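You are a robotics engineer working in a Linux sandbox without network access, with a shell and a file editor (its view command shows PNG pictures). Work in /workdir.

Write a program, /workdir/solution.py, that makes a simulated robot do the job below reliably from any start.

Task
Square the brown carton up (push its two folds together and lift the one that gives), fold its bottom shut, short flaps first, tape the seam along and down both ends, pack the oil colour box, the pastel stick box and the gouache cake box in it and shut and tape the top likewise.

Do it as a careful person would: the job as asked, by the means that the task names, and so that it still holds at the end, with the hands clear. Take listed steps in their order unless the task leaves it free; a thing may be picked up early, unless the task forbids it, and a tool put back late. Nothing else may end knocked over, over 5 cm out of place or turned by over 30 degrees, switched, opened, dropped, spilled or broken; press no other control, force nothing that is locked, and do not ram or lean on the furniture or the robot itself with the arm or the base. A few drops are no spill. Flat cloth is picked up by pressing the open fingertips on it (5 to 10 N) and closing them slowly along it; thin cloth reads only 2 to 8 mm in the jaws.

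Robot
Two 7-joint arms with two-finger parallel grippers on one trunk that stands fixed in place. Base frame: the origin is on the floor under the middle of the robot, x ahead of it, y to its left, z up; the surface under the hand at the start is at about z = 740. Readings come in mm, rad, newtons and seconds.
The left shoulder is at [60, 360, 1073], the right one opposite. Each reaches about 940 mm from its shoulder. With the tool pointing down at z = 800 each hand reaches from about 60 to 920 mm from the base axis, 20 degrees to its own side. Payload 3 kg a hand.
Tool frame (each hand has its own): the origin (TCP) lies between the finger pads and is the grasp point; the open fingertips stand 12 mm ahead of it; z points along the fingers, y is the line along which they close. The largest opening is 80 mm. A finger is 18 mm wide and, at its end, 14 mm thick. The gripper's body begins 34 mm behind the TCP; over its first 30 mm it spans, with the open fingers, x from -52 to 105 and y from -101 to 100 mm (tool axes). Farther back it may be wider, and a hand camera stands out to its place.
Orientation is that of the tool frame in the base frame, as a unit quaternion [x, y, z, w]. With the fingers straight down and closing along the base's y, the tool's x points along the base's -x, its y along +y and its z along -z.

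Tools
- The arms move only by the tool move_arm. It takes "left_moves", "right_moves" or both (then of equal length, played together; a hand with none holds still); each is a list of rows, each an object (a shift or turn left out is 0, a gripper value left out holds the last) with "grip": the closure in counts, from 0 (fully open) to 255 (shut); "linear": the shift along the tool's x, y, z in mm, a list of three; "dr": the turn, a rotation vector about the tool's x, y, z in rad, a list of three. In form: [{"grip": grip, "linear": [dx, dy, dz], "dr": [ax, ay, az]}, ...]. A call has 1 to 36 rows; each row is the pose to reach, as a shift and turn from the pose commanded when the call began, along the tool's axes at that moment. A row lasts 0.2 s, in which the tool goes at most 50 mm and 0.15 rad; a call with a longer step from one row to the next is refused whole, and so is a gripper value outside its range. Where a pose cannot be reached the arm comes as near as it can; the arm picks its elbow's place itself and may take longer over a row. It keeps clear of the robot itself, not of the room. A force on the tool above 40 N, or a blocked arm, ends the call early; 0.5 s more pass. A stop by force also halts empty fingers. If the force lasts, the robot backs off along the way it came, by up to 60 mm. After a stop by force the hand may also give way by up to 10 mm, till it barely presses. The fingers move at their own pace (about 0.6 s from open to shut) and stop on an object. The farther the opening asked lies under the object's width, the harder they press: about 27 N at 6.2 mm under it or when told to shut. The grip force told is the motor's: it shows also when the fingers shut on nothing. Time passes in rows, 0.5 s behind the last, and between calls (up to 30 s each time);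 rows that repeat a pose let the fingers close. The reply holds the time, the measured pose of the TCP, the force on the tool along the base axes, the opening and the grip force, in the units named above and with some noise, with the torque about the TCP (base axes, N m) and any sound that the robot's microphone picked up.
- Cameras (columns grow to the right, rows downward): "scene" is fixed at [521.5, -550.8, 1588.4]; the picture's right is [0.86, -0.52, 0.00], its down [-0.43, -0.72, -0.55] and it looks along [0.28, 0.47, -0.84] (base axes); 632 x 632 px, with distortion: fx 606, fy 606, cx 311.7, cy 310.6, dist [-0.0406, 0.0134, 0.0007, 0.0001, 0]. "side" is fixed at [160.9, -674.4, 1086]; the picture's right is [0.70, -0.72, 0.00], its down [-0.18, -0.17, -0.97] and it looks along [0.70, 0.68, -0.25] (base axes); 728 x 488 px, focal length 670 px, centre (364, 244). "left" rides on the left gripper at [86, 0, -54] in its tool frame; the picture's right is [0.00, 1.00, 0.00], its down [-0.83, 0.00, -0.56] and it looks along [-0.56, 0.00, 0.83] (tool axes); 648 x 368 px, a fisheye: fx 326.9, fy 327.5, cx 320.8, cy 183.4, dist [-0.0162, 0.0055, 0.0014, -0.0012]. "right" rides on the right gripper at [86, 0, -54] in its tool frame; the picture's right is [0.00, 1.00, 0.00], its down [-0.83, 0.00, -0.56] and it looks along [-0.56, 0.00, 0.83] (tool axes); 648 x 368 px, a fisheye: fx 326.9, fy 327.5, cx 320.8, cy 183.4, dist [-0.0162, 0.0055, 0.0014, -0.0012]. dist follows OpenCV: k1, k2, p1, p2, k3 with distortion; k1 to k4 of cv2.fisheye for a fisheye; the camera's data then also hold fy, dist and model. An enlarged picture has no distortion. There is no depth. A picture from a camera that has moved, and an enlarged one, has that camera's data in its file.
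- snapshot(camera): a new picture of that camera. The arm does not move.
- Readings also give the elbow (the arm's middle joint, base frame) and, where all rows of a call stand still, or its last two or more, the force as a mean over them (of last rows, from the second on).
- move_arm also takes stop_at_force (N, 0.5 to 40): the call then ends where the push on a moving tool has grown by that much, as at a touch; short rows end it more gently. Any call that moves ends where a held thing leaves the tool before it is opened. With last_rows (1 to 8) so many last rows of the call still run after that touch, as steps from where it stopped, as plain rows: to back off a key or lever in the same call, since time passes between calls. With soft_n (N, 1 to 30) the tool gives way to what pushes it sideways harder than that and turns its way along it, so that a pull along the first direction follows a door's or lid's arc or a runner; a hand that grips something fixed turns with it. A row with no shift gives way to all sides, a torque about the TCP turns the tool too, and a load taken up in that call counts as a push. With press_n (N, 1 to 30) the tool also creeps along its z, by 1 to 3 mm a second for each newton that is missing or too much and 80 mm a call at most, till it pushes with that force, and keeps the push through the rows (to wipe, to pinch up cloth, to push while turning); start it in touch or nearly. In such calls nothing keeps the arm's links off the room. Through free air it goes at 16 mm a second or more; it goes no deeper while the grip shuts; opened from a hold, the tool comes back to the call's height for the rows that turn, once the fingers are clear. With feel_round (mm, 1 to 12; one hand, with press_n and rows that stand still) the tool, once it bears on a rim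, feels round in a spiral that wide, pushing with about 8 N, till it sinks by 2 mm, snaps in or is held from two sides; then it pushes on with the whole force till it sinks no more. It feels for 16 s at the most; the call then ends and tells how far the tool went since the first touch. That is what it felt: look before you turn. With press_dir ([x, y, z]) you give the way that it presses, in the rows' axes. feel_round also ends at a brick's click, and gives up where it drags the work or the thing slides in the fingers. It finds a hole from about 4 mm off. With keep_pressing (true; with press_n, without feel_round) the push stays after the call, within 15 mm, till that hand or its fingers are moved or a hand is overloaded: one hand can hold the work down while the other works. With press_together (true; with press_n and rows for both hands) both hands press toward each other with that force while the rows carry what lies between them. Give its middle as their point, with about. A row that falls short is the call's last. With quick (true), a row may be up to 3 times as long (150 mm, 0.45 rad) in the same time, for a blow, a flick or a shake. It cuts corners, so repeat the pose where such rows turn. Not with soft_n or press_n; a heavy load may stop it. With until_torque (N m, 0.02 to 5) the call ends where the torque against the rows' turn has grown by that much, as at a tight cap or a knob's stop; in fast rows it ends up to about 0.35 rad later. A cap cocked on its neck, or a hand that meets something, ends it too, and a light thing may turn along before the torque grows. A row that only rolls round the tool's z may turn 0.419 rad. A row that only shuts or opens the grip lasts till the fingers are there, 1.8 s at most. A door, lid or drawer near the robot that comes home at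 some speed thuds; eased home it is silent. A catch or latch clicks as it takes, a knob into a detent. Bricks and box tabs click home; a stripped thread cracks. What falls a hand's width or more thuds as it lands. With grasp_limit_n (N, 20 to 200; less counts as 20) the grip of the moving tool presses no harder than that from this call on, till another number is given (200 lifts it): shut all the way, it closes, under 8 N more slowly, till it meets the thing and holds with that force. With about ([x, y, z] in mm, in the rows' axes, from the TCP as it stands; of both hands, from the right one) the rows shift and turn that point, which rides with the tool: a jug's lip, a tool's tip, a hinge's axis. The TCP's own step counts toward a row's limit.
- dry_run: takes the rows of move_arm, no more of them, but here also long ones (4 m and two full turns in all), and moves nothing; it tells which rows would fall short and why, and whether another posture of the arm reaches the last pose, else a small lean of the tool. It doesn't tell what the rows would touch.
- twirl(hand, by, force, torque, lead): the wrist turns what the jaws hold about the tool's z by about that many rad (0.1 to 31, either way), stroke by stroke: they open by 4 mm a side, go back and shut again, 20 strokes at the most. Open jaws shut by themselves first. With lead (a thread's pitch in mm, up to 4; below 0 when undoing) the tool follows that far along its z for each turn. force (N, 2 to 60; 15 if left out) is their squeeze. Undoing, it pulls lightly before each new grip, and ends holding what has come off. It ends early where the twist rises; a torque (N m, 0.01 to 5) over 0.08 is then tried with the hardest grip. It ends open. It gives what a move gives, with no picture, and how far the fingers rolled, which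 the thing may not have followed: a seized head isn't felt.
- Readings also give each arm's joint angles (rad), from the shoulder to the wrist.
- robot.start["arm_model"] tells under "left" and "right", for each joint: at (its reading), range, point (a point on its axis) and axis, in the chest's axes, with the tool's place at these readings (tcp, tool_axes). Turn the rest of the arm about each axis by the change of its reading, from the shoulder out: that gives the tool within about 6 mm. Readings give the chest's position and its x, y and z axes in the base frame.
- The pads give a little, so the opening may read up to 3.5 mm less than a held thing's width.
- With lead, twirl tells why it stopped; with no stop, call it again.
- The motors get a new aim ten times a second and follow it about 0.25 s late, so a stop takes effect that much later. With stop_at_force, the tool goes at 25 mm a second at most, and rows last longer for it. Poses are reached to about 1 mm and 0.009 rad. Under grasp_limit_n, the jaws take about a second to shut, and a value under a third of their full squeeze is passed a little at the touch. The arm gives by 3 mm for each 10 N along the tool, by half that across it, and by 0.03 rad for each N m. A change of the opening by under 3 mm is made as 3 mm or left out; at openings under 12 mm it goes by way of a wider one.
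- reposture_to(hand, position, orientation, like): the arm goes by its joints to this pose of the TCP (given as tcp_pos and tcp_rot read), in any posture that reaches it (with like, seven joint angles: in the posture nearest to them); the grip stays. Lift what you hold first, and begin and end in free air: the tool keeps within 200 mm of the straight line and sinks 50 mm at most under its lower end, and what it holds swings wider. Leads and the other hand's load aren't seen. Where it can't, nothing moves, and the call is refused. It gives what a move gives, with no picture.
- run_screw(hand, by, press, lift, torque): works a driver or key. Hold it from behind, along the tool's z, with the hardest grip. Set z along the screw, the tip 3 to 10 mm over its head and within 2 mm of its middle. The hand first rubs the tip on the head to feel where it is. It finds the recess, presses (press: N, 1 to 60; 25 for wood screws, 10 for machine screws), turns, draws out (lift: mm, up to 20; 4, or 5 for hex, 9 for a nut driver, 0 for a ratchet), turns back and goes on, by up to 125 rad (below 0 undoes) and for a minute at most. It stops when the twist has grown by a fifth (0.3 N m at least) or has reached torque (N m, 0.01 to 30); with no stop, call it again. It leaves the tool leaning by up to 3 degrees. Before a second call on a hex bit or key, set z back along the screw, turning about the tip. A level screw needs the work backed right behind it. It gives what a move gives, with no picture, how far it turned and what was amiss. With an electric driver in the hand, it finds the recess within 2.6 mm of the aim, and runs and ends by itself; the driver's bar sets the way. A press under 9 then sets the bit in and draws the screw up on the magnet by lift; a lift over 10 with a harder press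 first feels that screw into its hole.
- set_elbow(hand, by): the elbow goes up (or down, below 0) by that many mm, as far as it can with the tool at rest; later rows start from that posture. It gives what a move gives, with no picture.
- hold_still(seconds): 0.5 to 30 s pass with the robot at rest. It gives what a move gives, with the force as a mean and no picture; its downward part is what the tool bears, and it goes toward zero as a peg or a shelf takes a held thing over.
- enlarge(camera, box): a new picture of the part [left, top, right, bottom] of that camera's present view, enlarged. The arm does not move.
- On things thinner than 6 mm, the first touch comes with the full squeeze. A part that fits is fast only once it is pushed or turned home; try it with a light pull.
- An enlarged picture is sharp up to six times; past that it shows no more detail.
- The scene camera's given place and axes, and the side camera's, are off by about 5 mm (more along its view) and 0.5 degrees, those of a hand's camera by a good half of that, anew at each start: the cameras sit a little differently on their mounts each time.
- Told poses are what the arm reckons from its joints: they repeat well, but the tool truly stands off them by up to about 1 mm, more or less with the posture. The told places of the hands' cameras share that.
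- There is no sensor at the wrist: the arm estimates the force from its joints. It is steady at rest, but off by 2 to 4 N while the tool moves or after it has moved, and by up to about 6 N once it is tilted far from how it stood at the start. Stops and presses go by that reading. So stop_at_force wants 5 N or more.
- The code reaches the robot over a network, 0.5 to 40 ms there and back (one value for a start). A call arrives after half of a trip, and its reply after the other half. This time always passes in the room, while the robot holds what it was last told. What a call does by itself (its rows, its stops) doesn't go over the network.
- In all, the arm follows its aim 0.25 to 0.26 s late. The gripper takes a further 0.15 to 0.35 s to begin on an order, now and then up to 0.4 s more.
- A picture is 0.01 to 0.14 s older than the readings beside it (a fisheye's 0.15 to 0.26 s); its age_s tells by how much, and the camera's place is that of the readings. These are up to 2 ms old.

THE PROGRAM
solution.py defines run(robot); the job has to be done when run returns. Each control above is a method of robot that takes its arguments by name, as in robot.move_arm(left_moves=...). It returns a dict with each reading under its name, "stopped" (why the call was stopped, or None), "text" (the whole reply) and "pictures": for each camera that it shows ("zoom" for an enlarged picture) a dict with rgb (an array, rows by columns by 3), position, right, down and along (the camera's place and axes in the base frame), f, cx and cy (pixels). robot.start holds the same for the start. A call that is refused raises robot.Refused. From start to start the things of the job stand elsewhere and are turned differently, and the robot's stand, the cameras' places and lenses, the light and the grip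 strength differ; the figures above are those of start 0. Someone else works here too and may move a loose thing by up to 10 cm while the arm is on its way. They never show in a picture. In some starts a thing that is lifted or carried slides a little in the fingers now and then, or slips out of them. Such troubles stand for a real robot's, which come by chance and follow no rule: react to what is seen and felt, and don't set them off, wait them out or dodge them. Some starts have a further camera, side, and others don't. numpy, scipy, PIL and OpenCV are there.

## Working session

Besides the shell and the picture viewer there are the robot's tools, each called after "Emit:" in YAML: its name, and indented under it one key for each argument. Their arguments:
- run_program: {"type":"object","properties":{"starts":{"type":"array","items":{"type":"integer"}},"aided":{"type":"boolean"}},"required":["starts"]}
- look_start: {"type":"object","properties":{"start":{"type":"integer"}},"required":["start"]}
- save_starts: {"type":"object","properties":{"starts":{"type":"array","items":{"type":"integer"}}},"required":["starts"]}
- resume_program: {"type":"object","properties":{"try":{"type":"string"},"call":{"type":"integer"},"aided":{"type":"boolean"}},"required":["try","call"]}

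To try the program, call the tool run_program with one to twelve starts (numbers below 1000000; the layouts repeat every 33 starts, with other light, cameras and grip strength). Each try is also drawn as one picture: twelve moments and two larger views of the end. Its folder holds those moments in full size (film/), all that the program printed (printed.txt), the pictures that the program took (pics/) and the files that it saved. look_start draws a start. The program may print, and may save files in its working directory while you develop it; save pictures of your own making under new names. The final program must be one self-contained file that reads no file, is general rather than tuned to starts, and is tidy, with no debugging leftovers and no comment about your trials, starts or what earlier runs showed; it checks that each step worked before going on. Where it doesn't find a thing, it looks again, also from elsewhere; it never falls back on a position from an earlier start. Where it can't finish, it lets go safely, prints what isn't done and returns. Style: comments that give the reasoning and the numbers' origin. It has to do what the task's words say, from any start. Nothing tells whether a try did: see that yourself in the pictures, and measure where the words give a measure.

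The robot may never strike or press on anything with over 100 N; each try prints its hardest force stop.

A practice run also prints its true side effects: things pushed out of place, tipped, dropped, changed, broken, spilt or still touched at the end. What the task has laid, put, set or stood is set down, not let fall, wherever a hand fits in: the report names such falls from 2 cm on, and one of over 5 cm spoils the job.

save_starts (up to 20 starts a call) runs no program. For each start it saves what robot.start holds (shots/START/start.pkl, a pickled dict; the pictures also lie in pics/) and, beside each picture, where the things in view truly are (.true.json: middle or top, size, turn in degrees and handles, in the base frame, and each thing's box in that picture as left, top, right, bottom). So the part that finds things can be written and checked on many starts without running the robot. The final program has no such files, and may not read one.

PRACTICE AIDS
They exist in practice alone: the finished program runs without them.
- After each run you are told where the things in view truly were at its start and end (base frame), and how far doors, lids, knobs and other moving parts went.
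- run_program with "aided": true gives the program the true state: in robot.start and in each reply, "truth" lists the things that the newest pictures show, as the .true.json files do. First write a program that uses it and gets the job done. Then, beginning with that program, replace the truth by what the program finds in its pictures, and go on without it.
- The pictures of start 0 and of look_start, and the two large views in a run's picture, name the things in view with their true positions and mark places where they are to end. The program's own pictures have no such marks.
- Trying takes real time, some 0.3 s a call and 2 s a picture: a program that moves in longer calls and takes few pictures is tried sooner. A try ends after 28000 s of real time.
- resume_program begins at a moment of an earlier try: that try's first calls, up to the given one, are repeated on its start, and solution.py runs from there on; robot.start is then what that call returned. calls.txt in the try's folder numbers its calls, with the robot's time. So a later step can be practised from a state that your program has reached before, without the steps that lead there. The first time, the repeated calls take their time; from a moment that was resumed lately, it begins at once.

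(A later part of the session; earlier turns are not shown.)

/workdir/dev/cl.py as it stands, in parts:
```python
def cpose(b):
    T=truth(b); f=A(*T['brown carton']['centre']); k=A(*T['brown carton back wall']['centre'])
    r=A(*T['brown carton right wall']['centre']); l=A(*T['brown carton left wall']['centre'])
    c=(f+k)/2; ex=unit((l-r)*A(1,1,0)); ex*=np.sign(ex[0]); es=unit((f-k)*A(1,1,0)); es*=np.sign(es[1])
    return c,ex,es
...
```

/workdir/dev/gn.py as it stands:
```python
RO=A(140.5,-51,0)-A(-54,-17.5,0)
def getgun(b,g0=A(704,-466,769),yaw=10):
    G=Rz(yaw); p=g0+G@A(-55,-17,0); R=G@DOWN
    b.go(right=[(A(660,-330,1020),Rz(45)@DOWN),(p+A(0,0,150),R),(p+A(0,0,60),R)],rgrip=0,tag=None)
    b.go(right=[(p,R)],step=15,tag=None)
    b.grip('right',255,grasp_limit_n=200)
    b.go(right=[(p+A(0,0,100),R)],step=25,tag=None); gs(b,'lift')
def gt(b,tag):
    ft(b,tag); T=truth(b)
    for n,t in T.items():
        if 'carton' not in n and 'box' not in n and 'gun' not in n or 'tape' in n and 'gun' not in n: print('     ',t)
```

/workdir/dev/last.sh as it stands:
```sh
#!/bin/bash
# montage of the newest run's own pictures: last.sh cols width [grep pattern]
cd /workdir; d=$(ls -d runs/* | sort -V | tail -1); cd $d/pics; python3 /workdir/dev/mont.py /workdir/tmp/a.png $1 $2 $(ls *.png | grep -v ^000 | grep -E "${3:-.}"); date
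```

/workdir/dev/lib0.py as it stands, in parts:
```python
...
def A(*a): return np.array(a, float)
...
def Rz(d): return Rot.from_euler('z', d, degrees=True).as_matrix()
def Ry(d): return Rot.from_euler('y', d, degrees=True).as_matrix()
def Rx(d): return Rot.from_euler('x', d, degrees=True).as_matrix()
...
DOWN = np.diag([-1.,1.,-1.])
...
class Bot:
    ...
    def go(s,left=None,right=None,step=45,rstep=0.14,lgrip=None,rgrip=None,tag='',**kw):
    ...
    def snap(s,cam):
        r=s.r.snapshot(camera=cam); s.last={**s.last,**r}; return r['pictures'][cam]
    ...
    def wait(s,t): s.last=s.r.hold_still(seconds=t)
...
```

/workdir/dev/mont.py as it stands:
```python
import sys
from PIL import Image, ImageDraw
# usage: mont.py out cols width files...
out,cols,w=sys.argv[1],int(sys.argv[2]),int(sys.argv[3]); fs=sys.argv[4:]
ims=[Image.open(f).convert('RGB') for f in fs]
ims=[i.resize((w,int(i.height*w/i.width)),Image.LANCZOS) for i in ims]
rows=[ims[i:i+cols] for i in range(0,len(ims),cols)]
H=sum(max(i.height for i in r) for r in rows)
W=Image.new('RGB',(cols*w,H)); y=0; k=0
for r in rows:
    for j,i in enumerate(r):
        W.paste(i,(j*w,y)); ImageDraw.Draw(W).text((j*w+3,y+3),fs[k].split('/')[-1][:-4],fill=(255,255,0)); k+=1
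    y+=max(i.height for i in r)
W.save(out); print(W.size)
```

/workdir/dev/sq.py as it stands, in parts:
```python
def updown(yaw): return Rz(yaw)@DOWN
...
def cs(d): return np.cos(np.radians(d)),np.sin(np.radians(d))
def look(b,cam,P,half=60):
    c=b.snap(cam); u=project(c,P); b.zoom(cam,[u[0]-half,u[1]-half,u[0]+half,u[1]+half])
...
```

Emit:
resume_program:
  try: "029_start23"
  call: 95
  aided: true

```text
start 23: the program ran to its end; ended at 159 s after 21 calls; force stops 0; side effects: cp carton back bottom is still touched; cp carton front bottom is still touched; cp gun is still touched; picture: runs/030_start23/film.png
truly, at the start (base frame, mm): brown carton middle [675.0, -85.0, 742.0], turned -90.0 degrees; oil colour box middle [626.0, 223.0, 755.0], turned 42.0 degrees; brown carton inside top [633.0, -85.0, 818.0], turned -90.0 degrees; pastel stick box middle [867.0, 157.0, 753.0], turned 64.0 degrees; gouache cake box middle [730.0, 188.0, 751.0], turned -84.0 degrees; brown carton back bottom flap middle [589.0, -235.0, 751.0], turned to 0.0 degrees (shut 90.0, open 0.0); brown carton front bottom flap middle [589.0, -85.0, 742.0], turned to 0.0 degrees (shut 90.0, open 0.0); brown carton back wall middle [675.0, -235.0, 751.0], turned to 178.0 degrees (shut 90.0, open 0.0); brown carton right bottom flap middle [593.0, -270.0, 744.0], turned to -0.0 degrees (shut 90.0, open 0.0); brown carton left bottom flap middle [593.0, -50.0, 748.0], turned to 0.0 degrees (shut 90.0, open 0.0); brown carton right wall middle [675.0, -270.0, 744.0], turned to 2.0 degrees (shut 90.0, open 0.0); brown carton left wall middle [675.0, -50.0, 748.0], turned to 2.0 degrees (shut 90.0, open 0.0); brown carton back top flap middle [761.0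, -235.0, 751.0], turned to 0.0 degrees (shut 90.0, open 0.0); brown carton front top flap middle [761.0, -85.0, 742.0], turned to 0.0 degrees (shut 90.0, open 0.0); brown carton right top flap middle [757.0, -270.0, 744.0], turned to -0.0 degrees (shut 90.0, open 0.0); brown carton left top flap middle [757.0, -50.0, 748.0], turned to 0.0 degrees (shut 90.0, open 0.0)
truly, at the end (base frame, mm): brown carton middle [646.0, 24.0, 864.0], turned 171.0 degrees; oil colour box middle [800.0, 385.0, 755.0], turned 0.0 degrees; brown carton inside top [634.0, -52.0, 906.0], turned 171.0 degrees; pastel stick box middle [867.0, 157.0, 753.0], turned 64.0 degrees; gouache cake box middle [817.0, 289.0, 751.0], turned 0.0 degrees; brown carton right bottom flap middle [558.0, -42.0, 908.0], turned to 90.0 degrees (shut 90.0, open 0.0); brown carton right wall middle [521.0, -35.0, 864.0], turned to 87.5 degrees (shut 90.0, open 0.0); red tape gun middle [809.0, -76.0, 1006.0], turned -8.0 degrees; brown carton back bottom flap middle [622.0, -89.0, 912.0], turned to 90.3 degrees (shut 90.0, open 0.0); brown carton front bottom flap middle [640.0, -14.0, 912.0], turned to 90.3 degrees (shut 90.0, open 0.0); brown carton back wall middle [617.0, -127.0, 864.0], turned to 92.5 degrees (shut 90.0, open 0.0); brown carton right top flap middle [521.0, -35.0, 782.0], turned to 0.1 degrees (shut 90.0, open 0.0); brown carton left bottom flap middle [704.0, -61.0, 908.0], turned to 90.0 degrees (shut 90.0, open 0.0); brown carton back top flap middle [617.0, -126.0, 778.0], turned to 2.0 degrees (shut 90.0, open 0.0); brown carton front top flap middle [646.0, 24.0, 778.0], turned to -0.0 degrees (shut 90.0, open 0.0); brown carton left wall middle [742.0, -69.0, 864.0], turned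 to 87.5 degrees (shut 90.0, open 0.0)
truly, parts that move: brown carton back bottom flap turns from 90 (shut) to 0 (open) degrees: 0 at the start, -1.3 to 90.3 on the way, 90.3 at the end; brown carton front bottom flap turns from 90 (shut) to 0 (open) degrees: 0 at the start, -1.4 to 90.3 on the way, 90.3 at the end; brown carton back wall turns from 90 (shut) to 0 (open) degrees: 178 at the start, 92.4 to 178 on the way, 92.5 at the end; brown carton right bottom flap turns from 90 (shut) to 0 (open) degrees: -0 at the start, -0 to 90 on the way, 90 at the end; brown carton left bottom flap turns from 90 (shut) to 0 (open) degrees: 0 at the start, 0 to 90 on the way, 90 at the end; brown carton right wall turns from 90 (shut) to 0 (open) degrees: 2 at the start, 2 to 87.6 on the way, 87.5 at the end; brown carton left wall turns from 90 (shut) to 0 (open) degrees: 2 at the start, 2 to 87.6 on the way, 87.5 at the end; brown carton back top flap turns from 90 (shut) to 0 (open) degrees: 0 at the start, -0.2 to 3.1 on the way, 2 at the end
[631.  -49.5 912. ] -9.546766921403842
 left round L[ 554.7   42.5 1013.7]F[1.3 1.  1.9] R[698.8 -73.  927.4]F[-2.6  0.1 22.8] C[647  26 864] y170.0 t90 phi88 bot r90 l90 b90 f-1 top 0 0 2 0 
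40.7
 24 L[550.4  15.2 996.2]F[0.4 5.9 7.8] R[699.3 -75.2 927.3]F[-3.3 -3.3 22. ] C[646  23 864] y171.0 t90 phi87 bot r90 l90 b90 f18 top 0 0 3 -1 
 60 L[544.5 -22.9 970.5]F[2.5 2.7 4.9] R[699.5 -74.7 928.6]F[-1.9 -1.1  4.5] C[646  23 864] y171.0 t90 phi87 bot r90 l90 b90 f55 top 0 0 3 -0 stopped in row 8 (left hand): the held thing left the tool; the comman
 90 L[542.1 -35.1 929.5]F[1.3 0.9 6.2] R[699.9 -74.2 928.3]F[-0.3  0.7  4.1] C[646  25 864] y171.0 t90 phi88 bot r90 l90 b90 f90 top 0 0 1 1 
 press L[542.2 -35.6 928.6]F[ 0.2  3.4 15.8] R[699.5 -74.6 928. ]F[ 0.8 -0.5  3.4] C[646  24 864] y171.0 t90 phi88 bot r90 l90 b90 f90 top 0 0 2 0 
 right off L[542.1 -35.8 928.6]F[ 1.2  1.3 16.3] R[ 686.6 -153.8 1016. ]F[1.4 1.  2.3] C[646  24 864] y171.0 t90 phi88 bot r90 l90 b90 f90 top 0 0 2 0 
[150.1] grip | r p[ 653.4 -493.8  772.5] e[ 0.6 -1.5  3.5] a0.2 F[-1.3  2.2  2.6] o22.0
 lift p[ 653.2 -494.2  872.7] F[-1.5  1.8 -1. ] M[-0.49, 0.17, 0.05] o22.0 g43.0 rel[-54.6  17.    3.4] t0  
[631.5 -51.5 912. ] -8.74616226255521
 over L[542.2 -35.5 928.6]F[ 1.3  1.4 15.9] R[ 792.3  -78.  1132.4]F[ 3.  -0.8  0.4] C[646  24 864] y171.0 t90 phi88 bot r90 l90 b90 f90 top 0 nan 2 0 
 low L[542.2 -36.1 928.6]F[-0.7  3.1 16.5] R[ 786.7  -77.  1057.5]F[ 1.8 -0.8  0.9] C[646  24 864] y171.0 t90 phi88 bot r90 l90 b90 f90 top 0 nan 2 -0
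```

```bash
cd /workdir; dev/last.sh 3 560 "zoom|side|scene"
```

```text
(1680, 1495)
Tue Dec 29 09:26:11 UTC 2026
```

View /workdir/tmp/a.png

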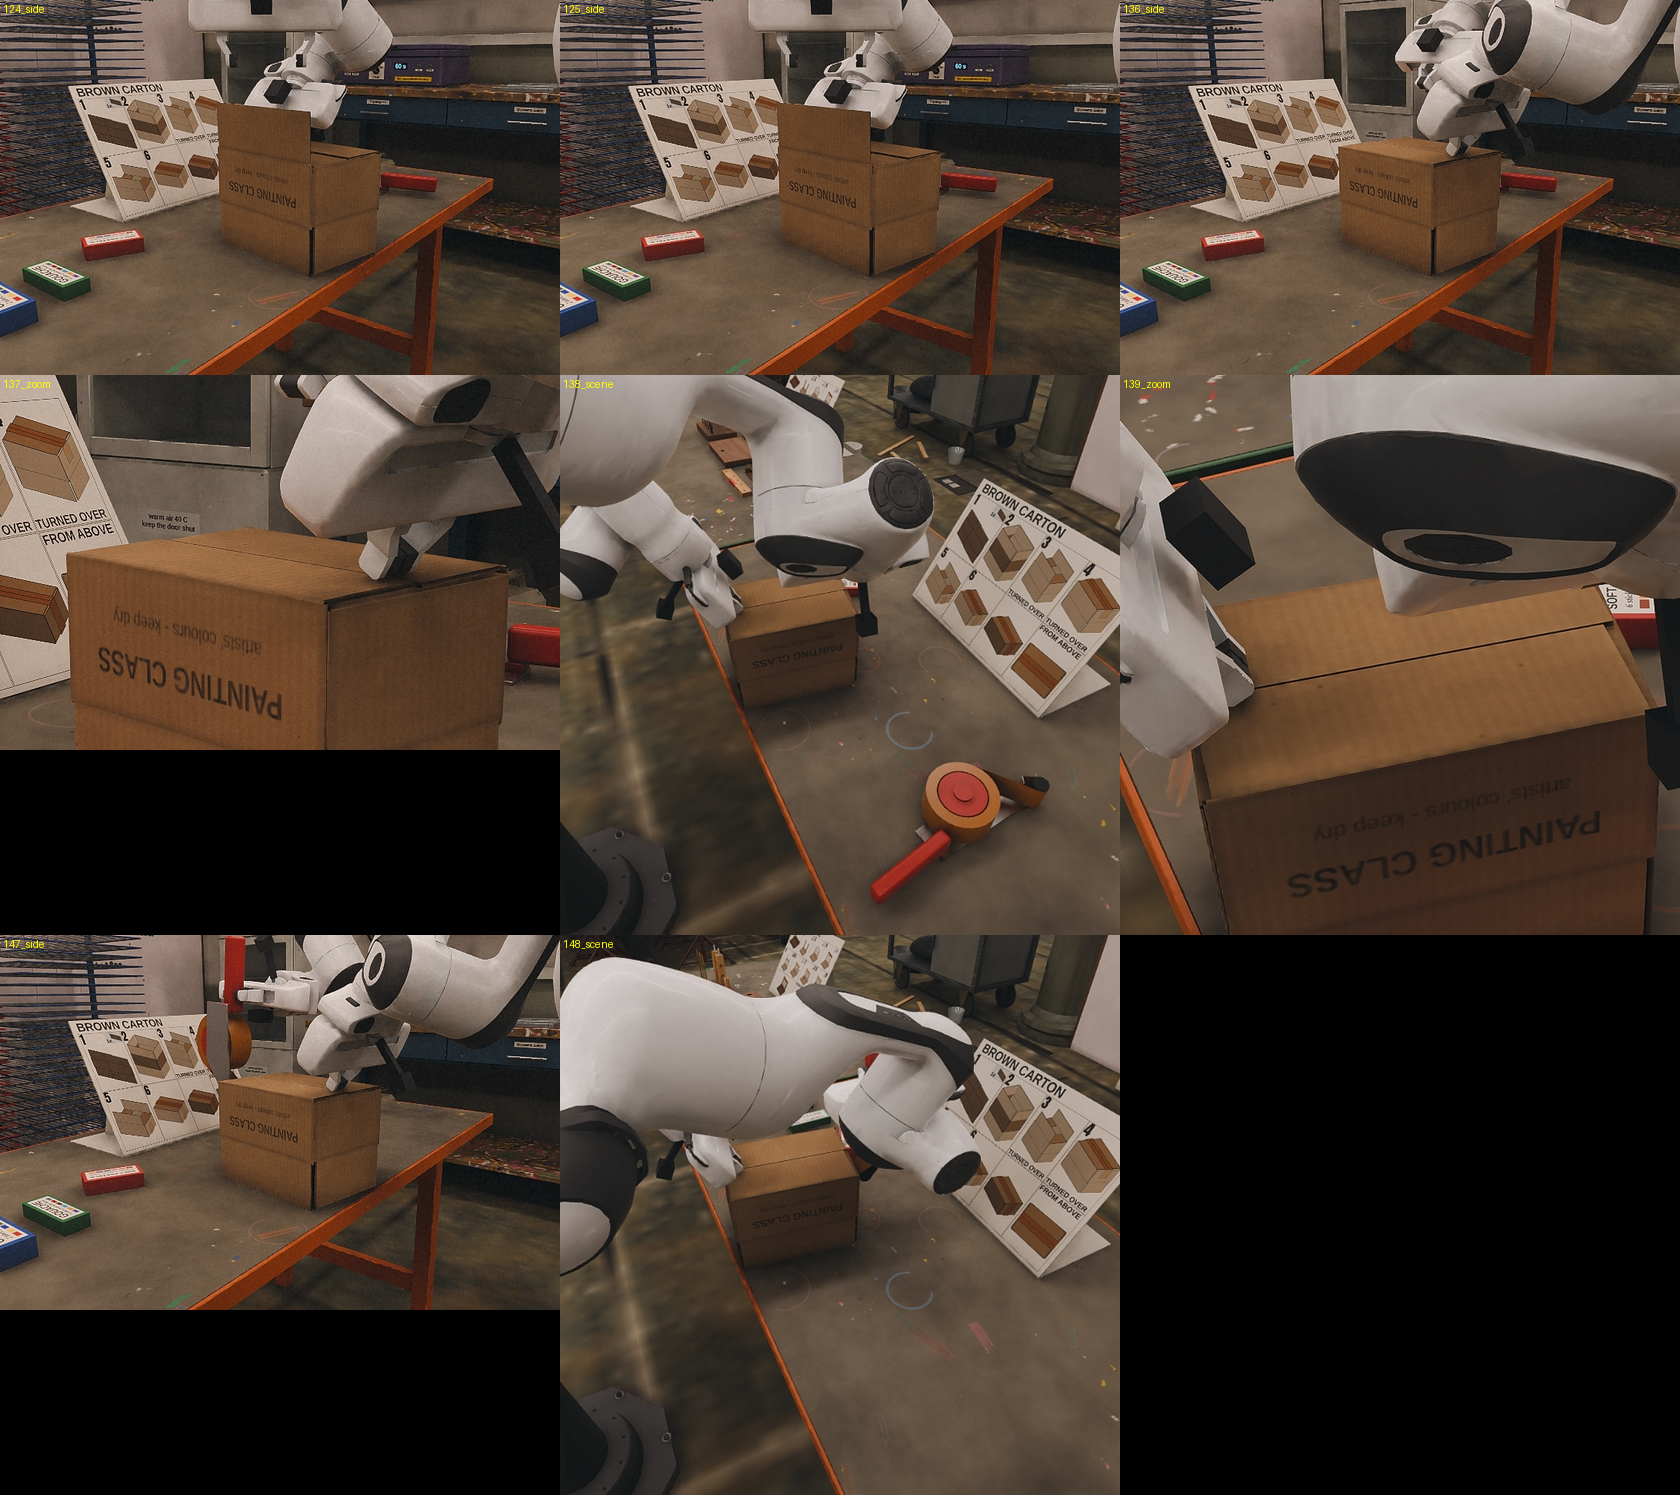

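```bash
cd /workdir; tail -4 runs/030_start23/calls.txt
cat >> dev/gn.py <<'EOF'
def carton(b,zl=912):
    c,ex,ey=cpose(b); c[2]=zl; yaw=np.degrees(np.arctan2(ex[1],ex[0])); Y=Rz(yaw); print(c,yaw)
    W=lambda x,y,z: c+Y@A(x,y,z)
    def at(x,z,th,y=-3):
        G=Y@Ry(th)@Rx(90); return W(x,y,z)-G@RO, G@DOWN
    return W,Y,at
EOF
cat > dev/e1.py <<'EOF'
def run(robot):
    b=Bot(robot); b.snap('side'); b.snap('scene')
    W,Y,at=carton(b)
    b.go(right=[at(126,-55,85)],step=8,tag=None); gt(b,'touch')
    b.go(right=[at(117,-55,85)],step=4,tag=None); gt(b,'press'); b.wait(1); print(b.last['text'])
    b.go(right=[at(117,-35,85)],step=5,tag=None); gt(b,'up')
    b.go(right=[at(117,-5,85)],step=6,tag=None); gt(b,'up')
    b.go(right=[at(115,4,85),at(110,8,85),at(100,9,85)],step=4,tag=None); gt(b,'round')
    b.go(right=[at(60,9,85)],step=8,tag=None); gt(b,'top')
    b.go(right=[at(20,9,85)],step=8,tag=None); gt(b,'top'); print(b.last['text'])
    look(b,'side',W(50,0,0),70); look(b,'scene',W(50,0,0),70)
EOF
dev/mk.sh dev/lib0.py dev/kin.py dev/cam.py dev/sq.py dev/cl.py dev/gn.py dev/e1.py
```

```text
113 157.3 s move_arm
114 158.6 s move_arm
115 158.6 s snapshot
116 158.7 s snapshot
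```

Emit:
resume_program:
  try: "030_start23"
  call: 116
  aided: true

```text
start 23: the program ran to its end; ended at 170 s after 14 calls; force stops 0; side effects: cp carton back bottom is still touched; cp carton front bottom is still touched; cp gun is still touched; picture: runs/031_start23/film.png
truly, at the start (base frame, mm): brown carton middle [675.0, -85.0, 742.0], turned -90.0 degrees; oil colour box middle [626.0, 223.0, 755.0], turned 42.0 degrees; brown carton inside top [633.0, -85.0, 818.0], turned -90.0 degrees; pastel stick box middle [867.0, 157.0, 753.0], turned 64.0 degrees; gouache cake box middle [730.0, 188.0, 751.0], turned -84.0 degrees; brown carton back bottom flap middle [589.0, -235.0, 751.0], turned to 0.0 degrees (shut 90.0, open 0.0); brown carton front bottom flap middle [589.0, -85.0, 742.0], turned to 0.0 degrees (shut 90.0, open 0.0); brown carton back wall middle [675.0, -235.0, 751.0], turned to 178.0 degrees (shut 90.0, open 0.0); brown carton right bottom flap middle [593.0, -270.0, 744.0], turned to -0.0 degrees (shut 90.0, open 0.0); brown carton left bottom flap middle [593.0, -50.0, 748.0], turned to 0.0 degrees (shut 90.0, open 0.0); brown carton right wall middle [675.0, -270.0, 744.0], turned to 2.0 degrees (shut 90.0, open 0.0); brown carton left wall middle [675.0, -50.0, 748.0], turned to 2.0 degrees (shut 90.0, open 0.0); brown carton back top flap middle [761.0, -235.0, 751.0], turned to 0.0 degrees (shut 90.0, open 0.0); brown carton front top flap middle [761.0, -85.0, 742.0], turned to 0.0 degrees (shut 90.0, open 0.0); brown carton right top flap middle [757.0, -270.0, 744.0], turned to -0.0 degrees (shut 90.0, open 0.0); brown carton left top flap middle [757.0, -50.0, 748.0], turned to 0.0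 degrees (shut 90.0, open 0.0)
truly, at the end (base frame, mm): brown carton middle [646.0, 24.0, 864.0], turned 171.0 degrees; oil colour box middle [800.0, 385.0, 755.0], turned 0.0 degrees; brown carton inside top [635.0, -52.0, 906.0], turned 171.0 degrees; pastel stick box middle [867.0, 157.0, 753.0], turned 64.0 degrees; gouache cake box middle [817.0, 289.0, 751.0], turned 0.0 degrees; brown carton right bottom flap middle [558.0, -42.0, 908.0], turned to 90.0 degrees (shut 90.0, open 0.0); brown carton right wall middle [521.0, -34.0, 864.0], turned to 87.5 degrees (shut 90.0, open 0.0); red tape gun middle [691.0, -59.0, 1071.0], turned -4.0 degrees; brown carton back bottom flap middle [622.0, -89.0, 912.0], turned to 90.3 degrees (shut 90.0, open 0.0); brown carton front bottom flap middle [640.0, -14.0, 912.0], turned to 90.3 degrees (shut 90.0, open 0.0); brown carton back wall middle [617.0, -127.0, 864.0], turned to 92.5 degrees (shut 90.0, open 0.0); brown carton right top flap middle [521.0, -34.0, 782.0], turned to 0.1 degrees (shut 90.0, open 0.0); brown carton left bottom flap middle [705.0, -61.0, 908.0], turned to 90.0 degrees (shut 90.0, open 0.0); brown carton back top flap middle [617.0, -126.0, 778.0], turned to 1.7 degrees (shut 90.0, open 0.0); brown carton front top flap middle [646.0, 24.0, 778.0], turned to 0.3 degrees (shut 90.0, open 0.0); brown carton left wall middle [742.0, -68.0, 864.0], turned to 87.5 degrees (shut 90.0, open 0.0)
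truly, parts that move: brown carton back bottom flap turns from 90 (shut) to 0 (open) degrees: 0 at the start, 0 to 90.3 on the way, 90.3 at the end; brown carton front bottom flap turns from 90 (shut) to 0 (open) degrees: 0 at the start, -1.4 to 90.3 on the way, 90.3 at the end; brown carton back wall turns from 90 (shut) to 0 (open) degrees: 178 at the start, 92.4 to 178 on the way, 92.5 at the end; brown carton right bottom flap turns from 90 (shut) to 0 (open) degrees: -0 at the start, -0 to 90 on the way, 90 at the end; brown carton left bottom flap turns from 90 (shut) to 0 (open) degrees: 0 at the start, 0 to 90 on the way, 90 at the end; brown carton right wall turns from 90 (shut) to 0 (open) degrees: 2 at the start, 2 to 87.6 on the way, 87.5 at the end; brown carton left wall turns from 90 (shut) to 0 (open) degrees: 2 at the start, 2 to 87.6 on the way, 87.5 at the end; brown carton back top flap turns from 90 (shut) to 0 (open) degrees: 0 at the start, 0 to 3.1 on the way, 1.7 at the end
.5 1054.4]F[ 7.1 -0.8  1.4] C[646  24 864] y171.0 t90 phi88 bot r90 l90 b90 f90 top 0 nan 2 -0 
t: 162.2
left_tcp_pos: [542.2, -35.9, 928.6]
left_tcp_rot: [0.081, 0.962, -0.024, 0.26]
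left_contact_force: [-1.3, 2.7, 16.6]
left_mean force: [-1.26, 2.83, 16.54]
left_moment: [-0.23, 0.28, -0.16]
left_opening: 2.3
left_grasp_force: 0.9
left_joint angles: [-1.642, -0.429, 2.349, 2.246, -0.042, 0.148, 0.695]
left_elbow: [132.0, 180.0, 1335.9]
right_tcp_pos: [764.7, -76.4, 1054.5]
right_tcp_rot: [0.51, 0.489, 0.564, -0.428]
right_contact_force: [6.7, -0.9, 1.5]
right_mean force: [6.79, -0.94, 1.53]
right_moment: [-0.66, -0.63, 0.74]
right_opening: 22.0
right_grasp_force: 43.2
right_joint angles: [-0.168, 0.688, 0.417, 1.573, 1.566, 1.162, 0.768]
right_elbow: [321.0, -370.1, 1270.2]
chest position: [0.0, -0.0, 1073.0]
chest axes: [[1.0, 0.0, 0.0001], [0.0, 1.0, 0.0], [-0.0001, 0.0, 1.0]]
 up L[541.8 -35.6 928.6]F[-1.   1.8 16.6] R[ 764.1  -76.6 1074. ]F[ 7.  -1.2 -1.3] C[646  24 864] y171.0 t90 phi88 bot r90 l90 b90 f90 top 0 nan 2 0  heard: rip
 up L[541.8 -35.6 928.6]F[-0.8  1.7 16.4] R[ 764.4  -76.6 1103.8]F[ 6.5  0.7 -0.7] C[646  24 864] y171.0 t90 phi88 bot r90 l90 b90 f90 top 0 nan 2 0  heard: rip
 round L[542.3 -35.4 928.6]F[ 1.4  1.6 15.6] R[ 746.   -71.9 1122.6]F[ 5.7 -1.1  7.4] C[646  24 864] y171.0 t90 phi88 bot r90 l90 b90 f90 top 0 nan 2 0  heard: rip
 top L[542.3 -35.4 928.6]F[ 1.6  1.6 15.4] R[ 706.6  -65.5 1122.7]F[ 3.5 -1.1  9.1] C[646  24 864] y171.0 t90 phi88 bot r90 l90 b90 f90 top 0 nan 2 0  heard: rip
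 top L[542.3 -35.4 928.6]F[ 1.9  1.2 15.3] R[ 667.8  -60.2 1122.6]F[ 5.1 -0.1 11. ] C[646  24 864] y171.0 t90 phi88 bot r90 l90 b90 f90 top 0 nan 2 0  heard: rip
t: 170.2
left_tcp_pos: [542.3, -35.4, 928.6]
left_tcp_rot: [0.081, 0.962, -0.024, 0.26]
left_contact_force: [1.9, 1.2, 15.3]
left_moment: [-0.24, 0.11, -0.19]
left_opening: 2.3
left_grasp_force: 0.8
left_joint angles: [-1.641, -0.431, 2.349, 2.248, -0.042, 0.145, 0.695]
left_elbow: [132.0, 180.0, 1336.2]
right_tcp_pos: [667.8, -60.2, 1122.6]
right_tcp_rot: [0.513, 0.484, 0.559, -0.437]
right_contact_force: [5.1, -0.1, 11.0]
right_moment: [-0.51, 0.2, 0.82]
right_opening: 22.0
right_grasp_force: 43.2
right_joint angles: [-0.234, 0.323, 0.489, 1.948, 1.709, 1.183, 0.756]
right_elbow: [233.9, -362.0, 1350.3]
right joints allow a turn about the tool's z of: [1.222, -4.363]
chest position: [-0.2, -0.0, 1073.0]
chest axes: [[1.0, 0.0, 0.0003], [0.0, 1.0, 0.0], [-0.0003, 0.0, 1.0]]
heard: rip
```

```bash
cd /workdir; dev/last.sh 2 700 "zoom"
```

```text
(1400, 700)
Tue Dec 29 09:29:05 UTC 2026
```

View /workdir/tmp/a.png

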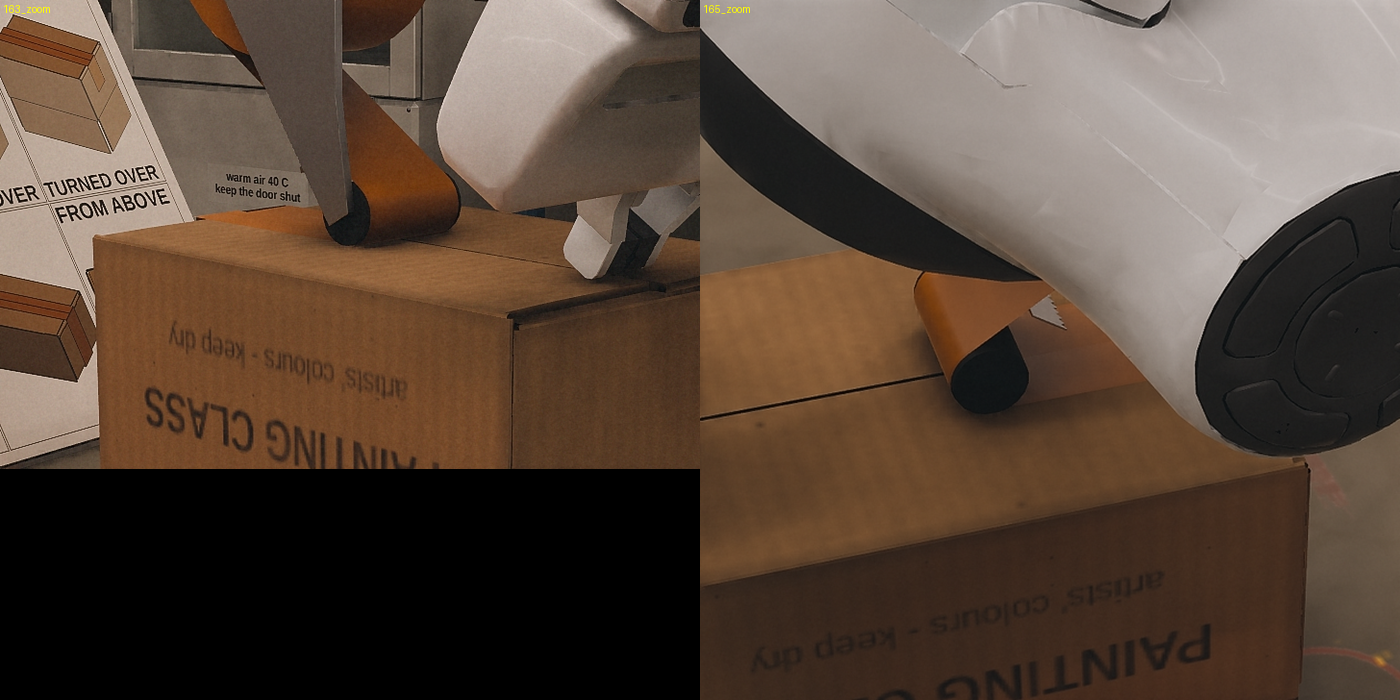

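```bash
cd /workdir; tail -3 runs/031_start23/calls.txt
cat > dev/e1.py <<'EOF'
def run(robot):
    b=Bot(robot); b.snap('side'); b.snap('scene')
    W,Y,at=carton(b)
    b.go(right=[at(-20,9,85)],step=8,tag=None); gt(b,'top')
    p,R=b.cmd['left']
    RL=Y@Rx(-45)@updown(-90)
    S=lambda z:(W(0,56,z)-RL[:,2]*12.5-RL[:,0]*9,RL)
    b.go(left=[(p+A(-10,0,30),R)],tag=None); gt(b,'let go')
    b.go(left=[(W(-110,130,90),Y@Rx(-25)@updown(-45)),(W(0,110,60),RL),S(12)],tag=None)
    b.go(left=[S(-5)],step=6,tag=None); gt(b,'side hold')
    b.go(right=[at(-60,9,60),at(-100,8,38)],step=10,rstep=0.06,tag=None); gt(b,'end')
    b.go(right=[at(-110,6,38),at(-117,1,38),at(-120,-8,38)],step=4,tag=None); gt(b,'round')
    b.go(right=[at(-120,-60,38)],step=8,tag=None); gt(b,'down'); b.snap('side')
    for th in (45,52,59,66):
        b.go(right=[at(-120-max(0,-12.5*cs(th)[0]+26*cs(th)[1]-12),-60,th)],step=8,rstep=0.04,tag=None); gt(b,f'th{th}')
    look(b,'side',W(-110,0,-30),70); look(b,'scene',W(-110,0,-30),70)
EOF
dev/mk.sh dev/lib0.py dev/kin.py dev/cam.py dev/sq.py dev/cl.py dev/gn.py dev/e1.py
```

```text
128 170.2 s enlarge
129 170.2 s snapshot
130 170.2 s enlarge
```

Emit:
resume_program:
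  try: "031_start23"
  call: 130
  aided: true

```text
start 23: the program ran to its end; ended at 193 s after 18 calls; force stops 0; side effects: cp carton front bottom is still touched; cp gun is still touched; picture: runs/032_start23/film.png
truly, at the start (base frame, mm): brown carton middle [675.0, -85.0, 742.0], turned -90.0 degrees; oil colour box middle [626.0, 223.0, 755.0], turned 42.0 degrees; brown carton inside top [633.0, -85.0, 818.0], turned -90.0 degrees; pastel stick box middle [867.0, 157.0, 753.0], turned 64.0 degrees; gouache cake box middle [730.0, 188.0, 751.0], turned -84.0 degrees; brown carton back bottom flap middle [589.0, -235.0, 751.0], turned to 0.0 degrees (shut 90.0, open 0.0); brown carton front bottom flap middle [589.0, -85.0, 742.0], turned to 0.0 degrees (shut 90.0, open 0.0); brown carton back wall middle [675.0, -235.0, 751.0], turned to 178.0 degrees (shut 90.0, open 0.0); brown carton right bottom flap middle [593.0, -270.0, 744.0], turned to -0.0 degrees (shut 90.0, open 0.0); brown carton left bottom flap middle [593.0, -50.0, 748.0], turned to 0.0 degrees (shut 90.0, open 0.0); brown carton right wall middle [675.0, -270.0, 744.0], turned to 2.0 degrees (shut 90.0, open 0.0); brown carton left wall middle [675.0, -50.0, 748.0], turned to 2.0 degrees (shut 90.0, open 0.0); brown carton back top flap middle [761.0, -235.0, 751.0], turned to 0.0 degrees (shut 90.0, open 0.0); brown carton front top flap middle [761.0, -85.0, 742.0], turned to 0.0 degrees (shut 90.0, open 0.0); brown carton right top flap middle [757.0, -270.0, 744.0], turned to -0.0 degrees (shut 90.0, open 0.0); brown carton left top flap middle [757.0, -50.0, 748.0], turned to 0.0 degrees (shut 90.0, open 0.0)
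truly, at the end (base frame, mm): brown carton middle [646.0, 25.0, 864.0], turned 171.0 degrees; oil colour box middle [800.0, 385.0, 755.0], turned 0.0 degrees; brown carton inside top [635.0, -51.0, 906.0], turned 171.0 degrees; pastel stick box middle [867.0, 157.0, 753.0], turned 64.0 degrees; gouache cake box middle [817.0, 289.0, 751.0], turned 0.0 degrees; brown carton front bottom flap middle [641.0, -13.0, 912.0], turned to 90.3 degrees (shut 90.0, open 0.0); red tape gun middle [511.0, -30.0, 1039.0], turned -8.0 degrees; brown carton left bottom flap middle [705.0, -60.0, 908.0], turned to 90.0 degrees (shut 90.0, open 0.0); brown carton right bottom flap middle [559.0, -41.0, 908.0], turned to 90.0 degrees (shut 90.0, open 0.0); brown carton back bottom flap middle [623.0, -88.0, 912.0], turned to 90.3 degrees (shut 90.0, open 0.0); brown carton left wall middle [742.0, -67.0, 864.0], turned to 87.5 degrees (shut 90.0, open 0.0); brown carton right wall middle [521.0, -33.0, 864.0], turned to 87.5 degrees (shut 90.0, open 0.0); brown carton back wall middle [617.0, -126.0, 864.0], turned to 92.5 degrees (shut 90.0, open 0.0); brown carton front top flap middle [646.0, 24.0, 778.0], turned to 1.0 degrees (shut 90.0, open 0.0); brown carton left top flap middle [742.0, -67.0, 781.0], turned to 0.1 degrees (shut 90.0, open 0.0); brown carton right top flap middle [521.0, -33.0, 781.0], turned to 0.1 degrees (shut 90.0, open 0.0)
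truly, parts that move: brown carton back bottom flap turns from 90 (shut) to 0 (open) degrees: 0 at the start, 0 to 90.4 on the way, 90.3 at the end; brown carton front bottom flap turns from 90 (shut) to 0 (open) degrees: 0 at the start, 0 to 90.3 on the way, 90.3 at the end; brown carton back wall turns from 90 (shut) to 0 (open) degrees: 178 at the start, 92.5 to 178 on the way, 92.5 at the end; brown carton right bottom flap turns from 90 (shut) to 0 (open) degrees: -0 at the start, -0 to 90 on the way, 90 at the end; brown carton left bottom flap turns from 90 (shut) to 0 (open) degrees: 0 at the start, 0 to 90 on the way, 90 at the end; brown carton right wall turns from 90 (shut) to 0 (open) degrees: 2 at the start, 2 to 87.5 on the way, 87.5 at the end; brown carton left wall turns from 90 (shut) to 0 (open) degrees: 2 at the start, 2 to 87.5 on the way, 87.5 at the end; brown carton back top flap turns from 90 (shut) to 0 (open) degrees: 0 at the start, 0 to 2.1 on the way, 1.4 at the end
[631.5 -51.5 912. ] -8.74616226255521
 top L[542.3 -35.4 928.6]F[ 1.8  1.8 15.2] R[ 628.3  -53.3 1122.6]F[ 6.6 -1.8 22.1] C[646  24 864] y171.0 t90 phi88 bot r90 l90 b90 f90 top 0 nan 2 0  heard: rip
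 let go L[531.6 -34.4 951.4]F[-0.5 -0.5  0. ] R[ 628.   -53.3 1122.6]F[ 6.5 -1.4 22.3] C[646  25 864] y171.0 t90 phi88 bot r90 l90 b90 f90 top 0 nan 1 1  heard: rip
 side hold L[642.7   7.7 928.7]F[ 0.2  2.5 27.2] R[ 627.   -53.1 1122.5]F[ 4.6 -1.2 22.8] C[646  25 864] y171.0 t90 phi88 bot r90 l90 b90 f90 top 0 0 nan 0 
 end L[643.    7.6 928.6]F[-0.1  2.8 26.7] R[ 400.2  -19.1 1063.9]F[ 4.  -0.6  2.9] C[646  25 864] y171.0 t90 phi88 bot r90 l90 b90 f90 top 0 0 nan 1  heard: rip, rip
 round L[642.8   7.7 928.6]F[ 0.1  3.1 26.7] R[ 380.1  -15.8 1051.2]F[ 3.1 -0.9 13.3] C[646  25 864] y171.0 t90 phi88 bot r90 l90 b90 f90 top 0 0 nan 1 
 down L[642.7   7.7 928.6]F[ 0.   2.9 27. ] R[379.9 -15.4 999.7]F[ 1.   0.  14.2] C[646  25 864] y171.0 t90 phi88 bot r90 l90 b90 f90 top 0 0 nan 1  heard: rip
 th45 L[642.7   7.7 928.6]F[ 0.   2.8 26.5] R[ 398.5  -18.1 1015.4]F[-1.   0.1 14.5] C[646  25 864] y171.0 t90 phi88 bot r90 l90 b90 f90 top 0 0 nan 1  heard: rip
 th52 L[642.6   7.7 928.6]F[-0.2  2.3 26.6] R[ 418.1  -20.9 1028.8]F[-2.8  0.6 18.2] C[646  25 864] y171.0 t90 phi88 bot r90 l90 b90 f90 top 0 0 nan 1  heard: rip
 th59 L[642.6   7.7 928.6]F[-0.1  2.4 26.1] R[ 437.4  -23.6 1040.3]F[-2.  -0.8 19.2] C[646  25 864] y171.0 t90 phi88 bot r90 l90 b90 f90 top 0 0 nan 1 
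 th66 L[642.5   7.7 928.6]F[ 0.   2.3 26.1] R[ 456.8  -26.6 1048.4]F[-1.8 -0.4 25.2] C[646  25 864] y171.0 t90 phi88 bot r90 l90 b90 f90 top 0 0 nan 1  heard: rip
```

```bash
cd /workdir; dev/last.sh 2 700 "zoom|side"
```

```text
(1400, 1869)
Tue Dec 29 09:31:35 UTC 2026
```

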